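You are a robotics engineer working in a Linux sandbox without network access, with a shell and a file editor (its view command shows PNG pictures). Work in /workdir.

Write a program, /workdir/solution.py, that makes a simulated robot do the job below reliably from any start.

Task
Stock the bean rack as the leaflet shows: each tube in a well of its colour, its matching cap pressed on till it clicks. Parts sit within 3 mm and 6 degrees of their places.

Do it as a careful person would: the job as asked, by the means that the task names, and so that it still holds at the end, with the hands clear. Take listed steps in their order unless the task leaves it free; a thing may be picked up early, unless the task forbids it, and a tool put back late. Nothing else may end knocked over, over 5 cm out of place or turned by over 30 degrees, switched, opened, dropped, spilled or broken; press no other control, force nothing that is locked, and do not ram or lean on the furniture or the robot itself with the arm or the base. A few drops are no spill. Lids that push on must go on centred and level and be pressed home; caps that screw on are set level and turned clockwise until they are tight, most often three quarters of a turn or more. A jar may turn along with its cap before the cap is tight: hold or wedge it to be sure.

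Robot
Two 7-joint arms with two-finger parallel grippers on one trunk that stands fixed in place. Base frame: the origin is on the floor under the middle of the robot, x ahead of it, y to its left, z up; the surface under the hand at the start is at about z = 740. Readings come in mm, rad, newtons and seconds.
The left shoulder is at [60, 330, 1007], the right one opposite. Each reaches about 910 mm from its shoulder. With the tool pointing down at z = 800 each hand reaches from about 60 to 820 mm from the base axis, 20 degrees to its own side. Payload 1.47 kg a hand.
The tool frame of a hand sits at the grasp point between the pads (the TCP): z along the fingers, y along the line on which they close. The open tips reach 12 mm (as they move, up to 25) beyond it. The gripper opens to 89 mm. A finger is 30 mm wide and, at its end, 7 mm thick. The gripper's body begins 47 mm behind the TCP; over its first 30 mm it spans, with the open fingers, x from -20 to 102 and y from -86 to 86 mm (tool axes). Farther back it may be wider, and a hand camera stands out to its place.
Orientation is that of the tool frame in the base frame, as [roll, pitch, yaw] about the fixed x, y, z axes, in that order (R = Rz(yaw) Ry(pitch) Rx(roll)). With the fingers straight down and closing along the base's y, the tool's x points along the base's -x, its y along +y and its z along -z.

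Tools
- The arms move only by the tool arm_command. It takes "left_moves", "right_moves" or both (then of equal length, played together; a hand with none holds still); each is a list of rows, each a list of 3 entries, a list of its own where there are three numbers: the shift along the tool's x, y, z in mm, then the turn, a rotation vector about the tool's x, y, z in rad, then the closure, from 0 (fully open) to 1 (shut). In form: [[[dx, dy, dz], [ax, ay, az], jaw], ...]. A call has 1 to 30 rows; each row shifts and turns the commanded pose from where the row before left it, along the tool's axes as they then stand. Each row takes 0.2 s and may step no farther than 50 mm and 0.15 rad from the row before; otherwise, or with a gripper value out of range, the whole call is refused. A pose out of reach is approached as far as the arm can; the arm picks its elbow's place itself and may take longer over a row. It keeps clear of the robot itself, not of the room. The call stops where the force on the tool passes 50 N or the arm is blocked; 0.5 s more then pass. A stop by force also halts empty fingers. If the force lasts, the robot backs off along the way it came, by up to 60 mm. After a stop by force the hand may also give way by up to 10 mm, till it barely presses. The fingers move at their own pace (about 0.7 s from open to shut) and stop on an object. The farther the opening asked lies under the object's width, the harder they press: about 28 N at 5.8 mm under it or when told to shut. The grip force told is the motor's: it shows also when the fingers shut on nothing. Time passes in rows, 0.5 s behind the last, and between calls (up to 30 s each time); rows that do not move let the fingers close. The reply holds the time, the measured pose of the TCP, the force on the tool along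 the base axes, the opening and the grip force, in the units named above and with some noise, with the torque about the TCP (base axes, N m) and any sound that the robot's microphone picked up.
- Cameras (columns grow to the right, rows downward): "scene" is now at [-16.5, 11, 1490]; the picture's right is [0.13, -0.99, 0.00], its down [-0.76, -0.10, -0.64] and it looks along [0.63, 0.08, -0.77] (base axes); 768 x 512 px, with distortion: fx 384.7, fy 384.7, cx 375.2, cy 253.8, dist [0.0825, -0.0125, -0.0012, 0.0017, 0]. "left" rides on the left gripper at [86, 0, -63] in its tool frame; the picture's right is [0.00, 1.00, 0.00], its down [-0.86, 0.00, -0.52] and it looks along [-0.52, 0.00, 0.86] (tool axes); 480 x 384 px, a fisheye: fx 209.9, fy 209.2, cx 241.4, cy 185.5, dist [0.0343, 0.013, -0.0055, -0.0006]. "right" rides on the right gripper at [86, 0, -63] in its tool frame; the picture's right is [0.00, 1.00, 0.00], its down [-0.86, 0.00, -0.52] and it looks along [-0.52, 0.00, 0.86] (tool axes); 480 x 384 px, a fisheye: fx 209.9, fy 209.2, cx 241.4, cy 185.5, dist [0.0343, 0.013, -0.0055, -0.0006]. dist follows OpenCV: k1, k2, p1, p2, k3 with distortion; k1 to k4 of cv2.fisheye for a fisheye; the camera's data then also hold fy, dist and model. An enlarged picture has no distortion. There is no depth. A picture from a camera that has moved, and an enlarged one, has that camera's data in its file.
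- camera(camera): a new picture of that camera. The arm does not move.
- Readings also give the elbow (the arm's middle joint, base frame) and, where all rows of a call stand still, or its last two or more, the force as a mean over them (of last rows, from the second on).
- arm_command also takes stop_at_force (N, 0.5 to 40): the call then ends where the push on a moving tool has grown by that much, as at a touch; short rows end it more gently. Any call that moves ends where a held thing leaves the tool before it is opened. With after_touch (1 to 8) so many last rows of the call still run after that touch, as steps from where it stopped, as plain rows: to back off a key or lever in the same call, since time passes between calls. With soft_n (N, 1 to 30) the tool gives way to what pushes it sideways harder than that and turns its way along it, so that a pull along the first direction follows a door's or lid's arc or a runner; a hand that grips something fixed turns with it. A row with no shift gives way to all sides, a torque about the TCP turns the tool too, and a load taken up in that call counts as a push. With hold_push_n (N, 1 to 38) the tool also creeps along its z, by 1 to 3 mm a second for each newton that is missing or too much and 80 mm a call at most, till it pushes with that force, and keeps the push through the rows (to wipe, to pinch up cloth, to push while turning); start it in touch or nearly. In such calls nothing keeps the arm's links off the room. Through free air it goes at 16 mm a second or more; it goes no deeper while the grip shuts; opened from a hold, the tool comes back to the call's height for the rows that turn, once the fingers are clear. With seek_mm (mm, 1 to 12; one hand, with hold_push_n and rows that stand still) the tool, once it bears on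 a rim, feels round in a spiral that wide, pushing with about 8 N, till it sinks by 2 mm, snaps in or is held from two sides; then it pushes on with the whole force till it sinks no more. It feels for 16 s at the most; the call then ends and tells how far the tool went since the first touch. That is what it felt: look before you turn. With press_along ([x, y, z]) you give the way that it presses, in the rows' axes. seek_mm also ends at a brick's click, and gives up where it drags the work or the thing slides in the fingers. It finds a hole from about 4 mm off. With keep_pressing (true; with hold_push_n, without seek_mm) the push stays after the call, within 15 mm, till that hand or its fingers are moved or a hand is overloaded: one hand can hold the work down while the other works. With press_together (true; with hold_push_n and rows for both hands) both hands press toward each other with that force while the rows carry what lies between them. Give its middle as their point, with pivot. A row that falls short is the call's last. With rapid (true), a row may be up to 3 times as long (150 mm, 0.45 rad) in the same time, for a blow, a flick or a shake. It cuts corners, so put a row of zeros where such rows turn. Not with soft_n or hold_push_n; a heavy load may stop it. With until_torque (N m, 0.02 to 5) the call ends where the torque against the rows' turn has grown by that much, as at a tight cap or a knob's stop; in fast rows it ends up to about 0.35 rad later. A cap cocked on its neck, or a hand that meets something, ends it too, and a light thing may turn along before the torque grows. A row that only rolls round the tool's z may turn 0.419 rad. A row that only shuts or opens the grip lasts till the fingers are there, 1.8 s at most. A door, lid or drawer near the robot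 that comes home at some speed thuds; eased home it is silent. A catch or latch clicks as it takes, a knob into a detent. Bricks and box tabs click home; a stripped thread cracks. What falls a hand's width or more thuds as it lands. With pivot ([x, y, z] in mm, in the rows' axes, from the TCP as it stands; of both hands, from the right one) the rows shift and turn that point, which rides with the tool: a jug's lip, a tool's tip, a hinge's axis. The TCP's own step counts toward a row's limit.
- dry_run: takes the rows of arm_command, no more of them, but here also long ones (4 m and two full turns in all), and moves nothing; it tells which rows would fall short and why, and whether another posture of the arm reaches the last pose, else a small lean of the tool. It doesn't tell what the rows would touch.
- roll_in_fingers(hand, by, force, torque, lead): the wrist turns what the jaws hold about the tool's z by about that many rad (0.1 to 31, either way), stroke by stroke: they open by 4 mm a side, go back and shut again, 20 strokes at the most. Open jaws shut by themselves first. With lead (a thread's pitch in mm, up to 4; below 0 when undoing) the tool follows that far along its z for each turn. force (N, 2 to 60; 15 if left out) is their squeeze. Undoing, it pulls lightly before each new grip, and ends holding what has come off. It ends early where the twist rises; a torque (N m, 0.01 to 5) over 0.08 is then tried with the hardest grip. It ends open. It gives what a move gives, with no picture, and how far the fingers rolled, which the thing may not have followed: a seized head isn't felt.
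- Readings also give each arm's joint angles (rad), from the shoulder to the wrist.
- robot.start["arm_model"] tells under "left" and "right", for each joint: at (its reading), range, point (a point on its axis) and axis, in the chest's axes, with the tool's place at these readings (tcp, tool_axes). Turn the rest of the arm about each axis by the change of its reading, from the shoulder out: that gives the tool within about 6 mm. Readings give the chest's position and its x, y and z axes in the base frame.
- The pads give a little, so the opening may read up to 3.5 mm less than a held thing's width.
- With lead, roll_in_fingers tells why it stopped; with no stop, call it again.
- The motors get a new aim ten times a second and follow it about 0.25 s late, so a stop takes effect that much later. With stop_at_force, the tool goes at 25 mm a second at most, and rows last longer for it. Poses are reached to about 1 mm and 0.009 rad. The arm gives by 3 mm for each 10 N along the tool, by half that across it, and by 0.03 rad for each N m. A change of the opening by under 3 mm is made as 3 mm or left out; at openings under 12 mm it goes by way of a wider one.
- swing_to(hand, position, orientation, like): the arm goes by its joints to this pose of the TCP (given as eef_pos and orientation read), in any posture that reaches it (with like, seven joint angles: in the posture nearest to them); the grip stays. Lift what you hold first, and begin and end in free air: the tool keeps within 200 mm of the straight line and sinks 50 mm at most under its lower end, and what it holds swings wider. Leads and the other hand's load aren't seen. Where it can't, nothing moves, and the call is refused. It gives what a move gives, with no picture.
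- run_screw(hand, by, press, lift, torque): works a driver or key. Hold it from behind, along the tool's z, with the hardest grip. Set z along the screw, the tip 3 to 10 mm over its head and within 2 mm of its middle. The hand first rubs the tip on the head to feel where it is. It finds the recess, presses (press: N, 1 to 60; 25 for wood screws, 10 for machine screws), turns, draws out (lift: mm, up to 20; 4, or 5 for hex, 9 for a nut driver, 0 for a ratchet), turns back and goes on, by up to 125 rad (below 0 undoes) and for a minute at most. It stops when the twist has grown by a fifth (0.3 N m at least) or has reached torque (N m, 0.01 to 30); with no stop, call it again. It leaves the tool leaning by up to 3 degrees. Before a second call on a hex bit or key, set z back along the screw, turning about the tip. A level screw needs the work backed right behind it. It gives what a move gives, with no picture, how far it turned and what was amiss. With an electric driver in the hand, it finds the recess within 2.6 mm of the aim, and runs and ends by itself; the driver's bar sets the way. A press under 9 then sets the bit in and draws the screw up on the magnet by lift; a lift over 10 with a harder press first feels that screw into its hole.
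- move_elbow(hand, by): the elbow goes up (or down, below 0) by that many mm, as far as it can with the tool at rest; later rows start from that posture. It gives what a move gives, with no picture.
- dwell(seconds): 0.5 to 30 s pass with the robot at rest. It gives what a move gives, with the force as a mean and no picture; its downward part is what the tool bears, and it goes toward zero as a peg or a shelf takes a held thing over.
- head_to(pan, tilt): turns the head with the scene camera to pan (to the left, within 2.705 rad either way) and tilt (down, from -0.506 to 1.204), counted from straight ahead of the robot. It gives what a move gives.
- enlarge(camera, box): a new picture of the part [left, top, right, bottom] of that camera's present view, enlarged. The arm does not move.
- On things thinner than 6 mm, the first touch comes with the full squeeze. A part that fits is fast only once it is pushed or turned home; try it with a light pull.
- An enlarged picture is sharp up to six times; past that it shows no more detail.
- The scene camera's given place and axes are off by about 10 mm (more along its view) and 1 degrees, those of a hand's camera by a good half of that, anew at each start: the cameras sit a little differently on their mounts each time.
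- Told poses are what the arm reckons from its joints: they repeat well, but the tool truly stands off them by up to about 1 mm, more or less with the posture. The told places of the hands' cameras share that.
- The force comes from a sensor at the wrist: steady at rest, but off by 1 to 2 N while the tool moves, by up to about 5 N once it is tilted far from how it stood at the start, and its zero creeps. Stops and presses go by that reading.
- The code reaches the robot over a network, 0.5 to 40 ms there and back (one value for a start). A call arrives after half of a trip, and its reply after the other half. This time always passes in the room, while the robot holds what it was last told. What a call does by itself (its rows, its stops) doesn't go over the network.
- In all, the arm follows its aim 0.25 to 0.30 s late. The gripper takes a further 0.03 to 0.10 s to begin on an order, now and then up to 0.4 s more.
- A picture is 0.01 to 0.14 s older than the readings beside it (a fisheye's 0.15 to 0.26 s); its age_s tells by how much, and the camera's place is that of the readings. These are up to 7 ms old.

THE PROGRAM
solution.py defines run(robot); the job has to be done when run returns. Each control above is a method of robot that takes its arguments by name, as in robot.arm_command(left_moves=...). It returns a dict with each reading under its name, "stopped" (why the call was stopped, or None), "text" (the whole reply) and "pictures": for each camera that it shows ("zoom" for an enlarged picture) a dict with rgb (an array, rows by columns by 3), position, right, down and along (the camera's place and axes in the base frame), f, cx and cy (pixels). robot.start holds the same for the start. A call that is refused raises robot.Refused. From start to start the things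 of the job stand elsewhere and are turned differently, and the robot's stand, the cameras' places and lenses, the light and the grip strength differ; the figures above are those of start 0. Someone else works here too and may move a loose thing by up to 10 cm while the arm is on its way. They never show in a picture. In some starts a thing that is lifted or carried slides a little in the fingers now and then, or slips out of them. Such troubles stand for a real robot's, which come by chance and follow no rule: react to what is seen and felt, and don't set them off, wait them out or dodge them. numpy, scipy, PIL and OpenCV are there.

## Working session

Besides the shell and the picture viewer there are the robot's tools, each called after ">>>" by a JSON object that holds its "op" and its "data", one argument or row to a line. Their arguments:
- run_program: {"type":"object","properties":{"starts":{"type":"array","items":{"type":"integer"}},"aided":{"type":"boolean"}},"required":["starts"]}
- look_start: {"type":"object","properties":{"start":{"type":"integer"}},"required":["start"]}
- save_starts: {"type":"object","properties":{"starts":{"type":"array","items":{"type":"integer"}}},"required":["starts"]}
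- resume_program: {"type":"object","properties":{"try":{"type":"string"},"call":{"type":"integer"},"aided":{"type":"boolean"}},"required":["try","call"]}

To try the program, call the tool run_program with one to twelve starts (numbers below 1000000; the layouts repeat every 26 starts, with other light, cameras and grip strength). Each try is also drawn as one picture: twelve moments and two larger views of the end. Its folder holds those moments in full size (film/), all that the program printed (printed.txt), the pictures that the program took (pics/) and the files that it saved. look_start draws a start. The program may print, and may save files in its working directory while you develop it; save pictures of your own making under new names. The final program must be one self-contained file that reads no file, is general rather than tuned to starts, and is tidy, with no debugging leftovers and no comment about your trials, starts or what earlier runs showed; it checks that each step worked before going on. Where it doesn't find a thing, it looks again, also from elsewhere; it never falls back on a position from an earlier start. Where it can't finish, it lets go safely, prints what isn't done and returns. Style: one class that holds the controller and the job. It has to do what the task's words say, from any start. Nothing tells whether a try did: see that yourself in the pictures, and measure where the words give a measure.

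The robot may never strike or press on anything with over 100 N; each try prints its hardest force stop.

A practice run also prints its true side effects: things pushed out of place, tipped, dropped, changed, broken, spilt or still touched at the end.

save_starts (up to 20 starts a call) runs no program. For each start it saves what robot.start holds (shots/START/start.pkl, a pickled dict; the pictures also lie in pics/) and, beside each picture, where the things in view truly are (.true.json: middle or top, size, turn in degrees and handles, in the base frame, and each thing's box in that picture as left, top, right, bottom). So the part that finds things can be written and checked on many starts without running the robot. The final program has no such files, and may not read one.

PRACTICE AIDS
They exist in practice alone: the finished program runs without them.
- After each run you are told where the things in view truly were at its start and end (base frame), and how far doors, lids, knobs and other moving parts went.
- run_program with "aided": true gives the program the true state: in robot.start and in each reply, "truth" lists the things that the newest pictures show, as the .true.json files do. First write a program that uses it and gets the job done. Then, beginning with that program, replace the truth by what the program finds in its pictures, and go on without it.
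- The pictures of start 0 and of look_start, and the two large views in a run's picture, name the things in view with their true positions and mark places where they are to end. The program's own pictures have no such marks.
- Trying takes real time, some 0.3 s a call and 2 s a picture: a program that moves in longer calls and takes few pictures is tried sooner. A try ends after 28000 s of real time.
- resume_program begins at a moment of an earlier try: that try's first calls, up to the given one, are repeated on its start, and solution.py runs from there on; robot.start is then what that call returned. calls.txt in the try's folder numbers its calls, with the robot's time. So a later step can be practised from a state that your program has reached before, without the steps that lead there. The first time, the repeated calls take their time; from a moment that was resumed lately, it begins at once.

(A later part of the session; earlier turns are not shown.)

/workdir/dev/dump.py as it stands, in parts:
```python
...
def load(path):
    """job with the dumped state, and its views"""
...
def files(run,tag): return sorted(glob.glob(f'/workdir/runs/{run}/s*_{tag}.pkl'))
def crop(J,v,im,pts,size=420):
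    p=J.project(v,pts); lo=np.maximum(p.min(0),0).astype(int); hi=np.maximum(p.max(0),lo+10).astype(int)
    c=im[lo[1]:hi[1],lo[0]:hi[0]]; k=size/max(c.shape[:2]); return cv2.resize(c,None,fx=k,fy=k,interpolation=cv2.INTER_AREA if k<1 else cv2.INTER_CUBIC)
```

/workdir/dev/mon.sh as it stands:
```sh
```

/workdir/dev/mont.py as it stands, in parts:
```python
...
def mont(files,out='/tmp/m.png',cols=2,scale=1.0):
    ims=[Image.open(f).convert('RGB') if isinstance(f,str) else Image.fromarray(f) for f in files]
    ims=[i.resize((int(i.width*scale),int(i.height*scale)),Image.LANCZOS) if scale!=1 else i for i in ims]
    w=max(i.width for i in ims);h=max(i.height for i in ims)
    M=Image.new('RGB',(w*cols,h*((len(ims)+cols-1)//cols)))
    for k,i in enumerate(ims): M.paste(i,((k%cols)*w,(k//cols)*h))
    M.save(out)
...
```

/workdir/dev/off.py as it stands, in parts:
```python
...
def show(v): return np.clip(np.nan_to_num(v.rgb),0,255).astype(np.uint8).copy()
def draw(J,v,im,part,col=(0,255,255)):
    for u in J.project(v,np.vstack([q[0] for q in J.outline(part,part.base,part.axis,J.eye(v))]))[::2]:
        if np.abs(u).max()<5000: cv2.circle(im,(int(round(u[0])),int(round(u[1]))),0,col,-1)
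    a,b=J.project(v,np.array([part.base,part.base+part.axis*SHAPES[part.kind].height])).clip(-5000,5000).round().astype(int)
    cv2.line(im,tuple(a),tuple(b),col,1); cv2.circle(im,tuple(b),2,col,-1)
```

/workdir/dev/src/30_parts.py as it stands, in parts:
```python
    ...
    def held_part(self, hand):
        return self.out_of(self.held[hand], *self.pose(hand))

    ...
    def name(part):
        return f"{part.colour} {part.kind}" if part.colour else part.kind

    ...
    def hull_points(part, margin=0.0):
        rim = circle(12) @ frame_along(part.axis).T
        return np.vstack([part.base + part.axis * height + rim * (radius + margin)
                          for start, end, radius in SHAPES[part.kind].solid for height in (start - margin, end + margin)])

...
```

>>> {"op": "run_program", "data": {
  "starts": [3,9,30,0,1,2,5,6,7,8,10,11],
  "aided": true
}}

```text
start 3: the simulator could not run this start; take another

start 9: the program did not end by itself; ended at 62 s after 99 calls; force stops 0; side effects: none; picture: runs/012_start9/film.png
truly, at the start (base frame, mm): tube rack middle [608.0, -34.0, 763.0], turned -9.0 degrees; bean tube middle [572.0, 258.0, 799.0], turned 114.0 degrees; bean tube middle [492.0, 378.0, 755.0], turned -97.0 degrees; bean tube middle [597.0, 330.0, 799.0], turned -94.0 degrees; bean tube middle [681.0, 157.0, 799.0], turned -36.0 degrees; bean tube middle [603.0, 157.0, 799.0], turned -26.0 degrees; bean tube middle [848.0, 417.0, 755.0], turned 174.0 degrees; bean tube middle [640.0, 427.0, 755.0], turned -1.0 degrees; dosing funnel middle [591.0, -295.0, 773.0], turned 61.0 degrees; bean mister middle [754.0, 146.0, 796.0], turned 169.0 degrees; tube cap middle [759.0, -324.0, 758.0],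 turned 95.0 degrees; tube cap middle [615.0, -210.0, 758.0], turned -13.0 degrees; tube cap middle [648.0, -428.0, 755.0], turned -68.0 degrees; tube cap middle [667.0, -348.0, 758.0], turned -24.0 degrees; tube cap middle [729.0, -400.0, 758.0], turned -105.0 degrees; tube cap middle [763.0, -199.0, 755.0], turned 4.0 degrees
truly, at the end (base frame, mm): tube rack middle [608.0, -34.0, 763.0], turned -9.0 degrees; bean tube middle [572.0, 258.0, 799.0], turned 114.0 degrees; bean tube middle [492.0, 378.0, 755.0], turned -97.0 degrees; bean tube middle [597.0, 330.0, 799.0], turned -94.0 degrees; bean tube middle [681.0, 157.0, 799.0], turned -36.0 degrees; bean tube middle [603.0, 157.0, 799.0], turned -26.0 degrees; bean tube middle [848.0, 417.0, 755.0], turned 174.0 degrees; bean tube middle [640.0, 427.0, 755.0], turned -1.0 degrees; dosing funnel middle [591.0, -295.0, 773.0], turned 61.0 degrees; bean mister middle [754.0, 146.0, 796.0], turned 169.0 degrees; tube cap middle [759.0, -324.0, 758.0], turned 95.0 degrees; tube cap middle [615.0, -210.0, 758.0], turned -13.0 degrees; tube cap middle [648.0, -428.0, 755.0], turned -68.0 degrees; tube cap middle [667.0, -348.0, 758.0], turned -24.0 degrees; tube cap middle [729.0, -400.0, 758.0], turned -105.0 degrees; tube cap middle [763.0, -199.0, 755.0], turned 4.0 degrees

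start 30: the simulator could not run this start; take another

start 0: the program ran to its end; ended at 2446 s after 1783 calls; force stops 0; side effects: cellar funnel is still touched; picture: runs/012_start0/film.png
truly, at the start (base frame, mm): tube rack middle [549.0, 35.0, 763.0], turned 172.0 degrees; bean tube middle [760.0, 223.0, 785.0], turned -68.0 degrees; bean tube middle [729.0, 490.0, 755.0], turned -5.0 degrees; bean tube middle [499.0, 227.0, 799.0], turned -24.0 degrees; bean tube middle [661.0, 413.0, 799.0], turned -13.0 degrees; bean tube middle [431.0, 423.0, 755.0], turned -96.0 degrees; bean tube middle [563.0, 158.0, 755.0], turned -2.0 degrees; bean tube middle [714.0, 290.0, 799.0], turned -14.0 degrees; dosing funnel middle [586.0, -263.0, 773.0], turned -23.0 degrees; bean mister middle [432.0, 351.0, 755.0], turned 84.0 degrees; tube cap middle [513.0, -180.0, 758.0], turned -159.0 degrees; tube cap middle [573.0, -193.0, 758.0], turned 180.0 degrees; tube cap middle [609.0, -376.0, 756.0], turned 96.0 degrees; tube cap middle [540.0, -332.0, 758.0], turned -90.0 degrees; tube cap middle [680.0, -332.0, 758.0], turned -90.0 degrees; tube cap middle [693.0, -205.0, 758.0], turned 88.0 degrees
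truly, at the end (base frame, mm): tube rack middle [549.0, 35.0, 763.0], turned 172.0 degrees; bean tube middle [464.0, 20.0, 817.0], turned 152.0 degrees; bean tube middle [500.0, 71.0, 799.0], turned 89.0 degrees; bean tube middle [518.0, 12.0, 817.0], turned -39.0 degrees; bean tube middle [625.0, -4.0, 817.0], turned -58.0 degrees; bean tube middle [606.0, 55.0, 799.0], turned 45.0 degrees; bean tube middle [553.0, 63.0, 799.0], turned -162.0 degrees; bean tube middle [571.0, 4.0, 817.0], turned -44.0 degrees; dosing funnel middle [330.0, -520.0, 992.0], turned -64.0 degrees; bean mister middle [659.0, 47.0, 796.0], turned -104.0 degrees; tube cap middle [625.0, -4.0, 862.0], turned -82.0 degrees; tube cap middle [500.0, 71.0, 844.0], turned 165.0 degrees; tube cap middle [518.0, 12.0, 862.0], turned 158.0 degrees; tube cap middle [464.0, 20.0, 862.0], turned -59.0 degrees; tube cap middle [606.0, 55.0, 844.0], turned -134.0 degrees; tube cap middle [553.0, 63.0, 844.0], turned 75.0 degrees

start 1: the simulator could not run this start; take another

start 2: the simulator could not run this start; take another

start 5: the simulator could not run this start; take another

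start 6: the program did not end by itself; ended at 66 s after 99 calls; force stops 0; side effects: none; picture: runs/012_start6/film.png
truly, at the start (base frame, mm): tube rack middle [551.0, 62.0, 763.0], turned 179.0 degrees; bean tube middle [736.0, 535.0, 755.0], turned -6.0 degrees; bean tube middle [784.0, 305.0, 755.0], turned -91.0 degrees; bean tube middle [509.0, 450.0, 799.0], turned -34.0 degrees; bean tube middle [562.0, 359.0, 799.0], turned -60.0 degrees; bean tube middle [563.0, 539.0, 755.0], turned 1.0 degrees; bean tube middle [610.0, 287.0, 799.0], turned 27.0 degrees; bean tube middle [643.0, 373.0, 799.0], turned 86.0 degrees; dosing funnel middle [466.0, -200.0, 760.0], turned 81.0 degrees; bean mister middle [502.0, 329.0, 796.0], turned -27.0 degrees; tube cap middle [711.0, -229.0, 758.0], turned -14.0 degrees; tube cap middle [627.0, -146.0, 758.0], turned 171.0 degrees; tube cap middle [593.0, -295.0, 758.0], turned -101.0 degrees; tube cap middle [545.0, -122.0, 758.0], turned 13.0 degrees; tube cap middle [714.0, -302.0, 758.0], turned -85.0 degrees; tube cap middle [680.0, -103.0, 758.0], turned 6.0 degrees
truly, at the end (base frame, mm): tube rack middle [551.0, 62.0, 763.0], turned 179.0 degrees; bean tube middle [736.0, 535.0, 755.0], turned -6.0 degrees; bean tube middle [784.0, 305.0, 755.0], turned -91.0 degrees; bean tube middle [509.0, 450.0, 799.0], turned -34.0 degrees; bean tube middle [562.0, 359.0, 799.0], turned -60.0 degrees; bean tube middle [563.0, 539.0, 755.0], turned 1.0 degrees; bean tube middle [610.0, 287.0, 799.0], turned 27.0 degrees; bean tube middle [643.0, 373.0, 799.0], turned 86.0 degrees; dosing funnel middle [466.0, -200.0, 760.0], turned 81.0 degrees; bean mister middle [502.0, 329.0, 796.0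], turned -27.0 degrees; tube cap middle [711.0, -229.0, 758.0], turned -14.0 degrees; tube cap middle [627.0, -146.0, 758.0], turned 171.0 degrees; tube cap middle [593.0, -295.0, 758.0], turned -101.0 degrees; tube cap middle [545.0, -122.0, 758.0], turned 13.0 degrees; tube cap middle [714.0, -302.0, 758.0], turned -85.0 degrees; tube cap middle [680.0, -103.0, 758.0], turned 6.0 degrees

start 7: the program ran to its end; ended at 1702 s after 1252 calls; force stops 0; side effects: none; picture: runs/012_start7/film.png
truly, at the start (base frame, mm): tube rack middle [594.0, 150.0, 763.0], turned 138.0 degrees; bean tube middle [641.0, 586.0, 755.0], turned -4.0 degrees; bean tube middle [659.0, 517.0, 799.0], turned 22.0 degrees; bean tube middle [540.0, 482.0, 799.0], turned -90.0 degrees; bean tube middle [680.0, 338.0, 799.0], turned -90.0 degrees; bean tube middle [570.0, 345.0, 799.0], turned 89.0 degrees; bean tube middle [782.0, 414.0, 755.0], turned 89.0 degrees; bean tube middle [441.0, 324.0, 755.0], turned 90.0 degrees; dosing funnel middle [524.0, -155.0, 773.0], turned -103.0 degrees; bean mister middle [536.0, 411.0, 796.0], turned 159.0 degrees; tube cap middle [693.0, -150.0, 758.0], turned 28.0 degrees; tube cap middle [727.0, -216.0, 758.0], turned -36.0 degrees; tube cap middle [619.0, -231.0, 758.0], turned -86.0 degrees; tube cap middle [519.0, -262.0, 758.0], turned 23.0 degrees; tube cap middle [501.0, -58.0, 755.0], turned 39.0 degrees; tube cap middle [704.0, -57.0, 758.0], turned 103.0 degrees
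truly, at the end (base frame, mm): tube rack middle [594.0, 150.0, 763.0], turned 138.0 degrees; bean tube middle [515.0, 183.0, 817.0], turned 71.0 degrees; bean tube middle [595.0, 111.0, 817.0], turned -8.0 degrees; bean tube middle [556.0, 147.0, 817.0], turned -118.0 degrees; bean tube middle [636.0, 75.0, 817.0], turned -118.0 degrees; bean tube middle [653.0, 135.0, 799.0], turned 120.0 degrees; bean tube middle [613.0, 171.0, 799.0], turned -2.0 degrees; bean tube middle [573.0, 206.0, 799.0], turned -93.0 degrees; dosing funnel middle [532.0, 242.0, 773.0], turned -72.0 degrees; bean mister middle [693.0, 99.0, 796.0], turned 129.0 degrees; tube cap middle [515.0, 183.0, 862.0], turned 116.0 degrees; tube cap middle [573.0, 206.0, 844.0], turned 38.0 degrees; tube cap middle [653.0, 135.0, 844.0], turned -14.0 degrees; tube cap middle [636.0, 75.0, 862.0], turned 7.0 degrees; tube cap middle [556.0, 147.0, 862.0], turned 71.0 degrees; tube cap middle [613.0, 171.0, 844.0], turned 132.0 degrees

start 8: the program did not end by itself; ended at 67 s after 99 calls; force stops 0; side effects: none; picture: runs/012_start8/film.png
truly, at the start (base frame, mm): tube rack middle [600.0, -17.0, 763.0], turned 92.0 degrees; bean tube middle [612.0, 157.0, 799.0], turned 111.0 degrees; bean tube middle [758.0, 437.0, 755.0], turned -1.0 degrees; bean tube middle [633.0, 283.0, 799.0], turned -47.0 degrees; bean tube middle [840.0, 309.0, 755.0], turned 90.0 degrees; bean tube middle [478.0, 304.0, 755.0], turned 90.0 degrees; bean tube middle [637.0, 430.0, 755.0], turned 0.0 degrees; bean tube middle [475.0, 395.0, 755.0], turned -113.0 degrees; dosing funnel middle [493.0, -307.0, 763.0], turned 116.0 degrees; bean mister middle [560.0, 232.0, 796.0],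 turned 148.0 degrees; tube cap middle [585.0, -193.0, 755.0], turned 22.0 degrees; tube cap middle [755.0, -354.0, 758.0], turned 82.0 degrees; tube cap middle [676.0, -424.0, 755.0], turned 171.0 degrees; tube cap middle [672.0, -356.0, 758.0], turned 169.0 degrees; tube cap middle [742.0, -422.0, 755.0], turned -116.0 degrees; tube cap middle [771.0, -195.0, 754.0], turned -153.0 degrees
truly, at the end (base frame, mm): tube rack middle [600.0, -17.0, 763.0], turned 92.0 degrees; bean tube middle [612.0, 157.0, 799.0], turned 111.0 degrees; bean tube middle [758.0, 437.0, 755.0], turned -1.0 degrees; bean tube middle [633.0, 283.0, 799.0], turned -47.0 degrees; bean tube middle [840.0, 309.0, 755.0], turned 90.0 degrees; bean tube middle [478.0, 304.0, 755.0], turned 90.0 degrees; bean tube middle [637.0, 430.0, 755.0], turned 0.0 degrees; bean tube middle [475.0, 395.0, 755.0], turned -113.0 degrees; dosing funnel middle [493.0, -307.0, 763.0], turned 116.0 degrees; bean mister middle [560.0, 232.0, 796.0], turned 148.0 degrees; tube cap middle [585.0, -193.0, 755.0], turned 22.0 degrees; tube cap middle [755.0, -354.0, 758.0], turned 82.0 degrees; tube cap middle [676.0, -424.0, 755.0], turned 171.0 degrees; tube cap middle [672.0, -356.0, 758.0], turned 169.0 degrees; tube cap middle [742.0, -422.0, 755.0], turned -116.0 degrees; tube cap middle [771.0, -195.0, 754.0], turned -153.0 degrees

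start 10: the simulator could not run this start; take another

start 11: the program ran to its end; ended at 3750 s after 2713 calls; force stops 0; side effects: none; picture: runs/012_start11/film.png
truly, at the start (base frame, mm): tube rack middle [706.0, 34.0, 763.0], turned -92.0 degrees; bean tube middle [684.0, 482.0, 755.0], turned -179.0 degrees; bean tube middle [767.0, 477.0, 755.0], turned -180.0 degrees; bean tube middle [766.0, 331.0, 799.0], turned -127.0 degrees; bean tube middle [686.0, 345.0, 799.0], turned 7.0 degrees; bean tube middle [672.0, 274.0, 799.0], turned 98.0 degrees; bean tube middle [568.0, 210.0, 799.0], turned -127.0 degrees; bean tube middle [607.0, 319.0, 799.0], turned 115.0 degrees; dosing funnel middle [494.0, -233.0, 763.0], turned -136.0 degrees; bean mister middle [498.0, 377.0, 755.0], turned -89.0 degrees; tube cap middle [758.0, -259.0, 758.0], turned 93.0 degrees; tube cap middle [676.0, -142.0, 756.0], turned 97.0 degrees; tube cap middle [660.0, -332.0, 758.0], turned -90.0 degrees; tube cap middle [682.0, -262.0, 758.0], turned -65.0 degrees; tube cap middle [730.0, -332.0, 758.0], turned -90.0 degrees; tube cap middle [730.0, -188.0, 758.0], turned -90.0 degrees
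truly, at the end (base frame, mm): tube rack middle [706.0, 34.0, 763.0], turned -92.0 degrees; bean tube middle [678.0, 35.0, 799.0], turned -47.0 degrees; bean tube middle [677.0, -19.0, 799.0], turned -122.0 degrees; bean tube middle [680.0, 89.0, 799.0], turned -142.0 degrees; bean tube middle [732.0, -48.0, 817.0], turned -49.0 degrees; bean tube middle [734.0, 6.0, 817.0], turned 26.0 degrees; bean tube middle [737.0, 114.0, 817.0], turned -126.0 degrees; bean tube middle [735.0, 59.0, 817.0], turned 42.0 degrees; dosing funnel middle [599.0, -506.0, 763.0], turned -171.0 degrees; bean mister middle [682.0, 142.0, 796.0], turned -94.0 degrees; tube cap middle [678.0, 35.0, 844.0], turned 138.0 degrees; tube cap middle [677.0, -19.0, 844.0], turned -114.0 degrees; tube cap middle [680.0, 89.0, 844.0], turned -115.0 degrees; tube cap middle [737.0, 114.0, 862.0], turned -127.0 degrees; tube cap middle [730.0, -332.0, 758.0], turned -90.0 degrees; tube cap middle [732.0, -48.0, 862.0], turned -61.0 degrees
```

```bash
cd /workdir && cat dev/mon.sh; ls runs; wc -l /tmp/mon.log; grep -v "^ *PID" /tmp/mon.log | awk 'NF>3' | sort -k2 -n -r | awk '!s[$1]++' | head -20 | cut -c1-200; dmesg 2>/dev/null | tail -20
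```

```text
002_start1
003_start0
004_start0
005_start0
005_start6
006_start0
006_start6
007_start0
007_start10
007_start12
007_start3
007_start4
007_start6
007_start7
007_start8
008_start6
009_start0
010_start0
010_start26
011_start0
011_start4
011_start7
012_start0
012_start1
012_start10
012_start11
012_start2
012_start3
012_start30
012_start5
012_start6
012_start7
012_start8
012_start9
378 /tmp/mon.log
    1 17348  0.6 /process_api --firecracker-init --addr 0.0.0.0:2024 --max-ws-buffer-size 32768 --block-local-connections --log-vs
  449  5248  0.0 bash /dev/fd/3
Mem:            3984        3970         104          13          67          14
26497  3976  0.0 ps -eo pid,rss,pcpu,args --sort=-rss
26486  3976  0.0 ps -eo pid,rss,pcpu,args --sort=-rss
26557  3972  0.0 ps -eo pid,rss,pcpu,args --sort=-rss
26517  3968  0.0 ps -eo pid,rss,pcpu,args --sort=-rss
26507  3960  0.0 ps -eo pid,rss,pcpu,args --sort=-rss
26567  3956  0.0 ps -eo pid,rss,pcpu,args --sort=-rss
```

```bash
cd /workdir && for s in 9 6 8; do echo == $s; ls runs/012_start$s | head -20; tail -5 runs/012_start$s/printed.txt; tail -5 runs/012_start$s/out.txt; tail -3 runs/012_start$s/calls.txt | cut -c1-200; done; ls runs/012_start3 runs/012_start1
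```

```text
== 9
calls.txt
film
film.png
out.txt
pics
printed.txt
solution.py
  64   40.8 calibrated [608.87 -34.52 740.  ] -9.4 {'scene': array([-1.97, -3.78, -0.68,  1.36, 13.53, 10.7 ]), 'left': array([  0.36,   3.82, -12.88,   1.01,   3.43,  -0.17]), 'right': array([ 4.96, -2.19, -0.21, -4.18, -6.22, -0.97])}
  72   44.6     rack scene [-0.1   0.05] h -0.07 [0.92]
97 62.3 s enlarge
98 62.3 s enlarge
99 62.3 s enlarge
== 6
calls.txt
film
film.png
out.txt
pics
printed.txt
solution.py
  64   42.8 calibrated [551.18  62.22 740.  ] 179.3 {'scene': array([ 11.33,  -4.78,  -3.94,   1.52,   4.56, -10.9 ]), 'left': array([-5.55, -1.69,  7.35, -6.74, -0.52, -2.02]), 'right': array([ 1.74,  1.24, -1.63,  8.53, -3.23, -1.65])}
  72   47.0     rack scene [-0.18  0.03] h -0.06 [0.9]
97 65.8 s enlarge
98 65.8 s enlarge
99 65.8 s enlarge
== 8
calls.txt
film
film.png
out.txt
pics
printed.txt
solution.py
  64   41.8 calibrated [600.03 -17.08 740.  ] 91.4 {'scene': array([  2.59,  -1.35, -20.61,  17.77,  13.35,  -4.5 ]), 'left': array([-5.12, -4.3 , -5.33,  1.46,  2.22, -2.22]), 'right': array([ 6.21,  1.39, -8.51,  2.17, -9.81,  1.5 ])}
  72   46.6     rack scene [-0.06  0.01] h -0.10 [0.78]
97 67.3 s enlarge
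98 67.3 s enlarge
99 67.3 s enlarge
runs/012_start1:
out.txt
pics
printed.txt
solution.py

runs/012_start3:
out.txt
pics
printed.txt
solution.py
```

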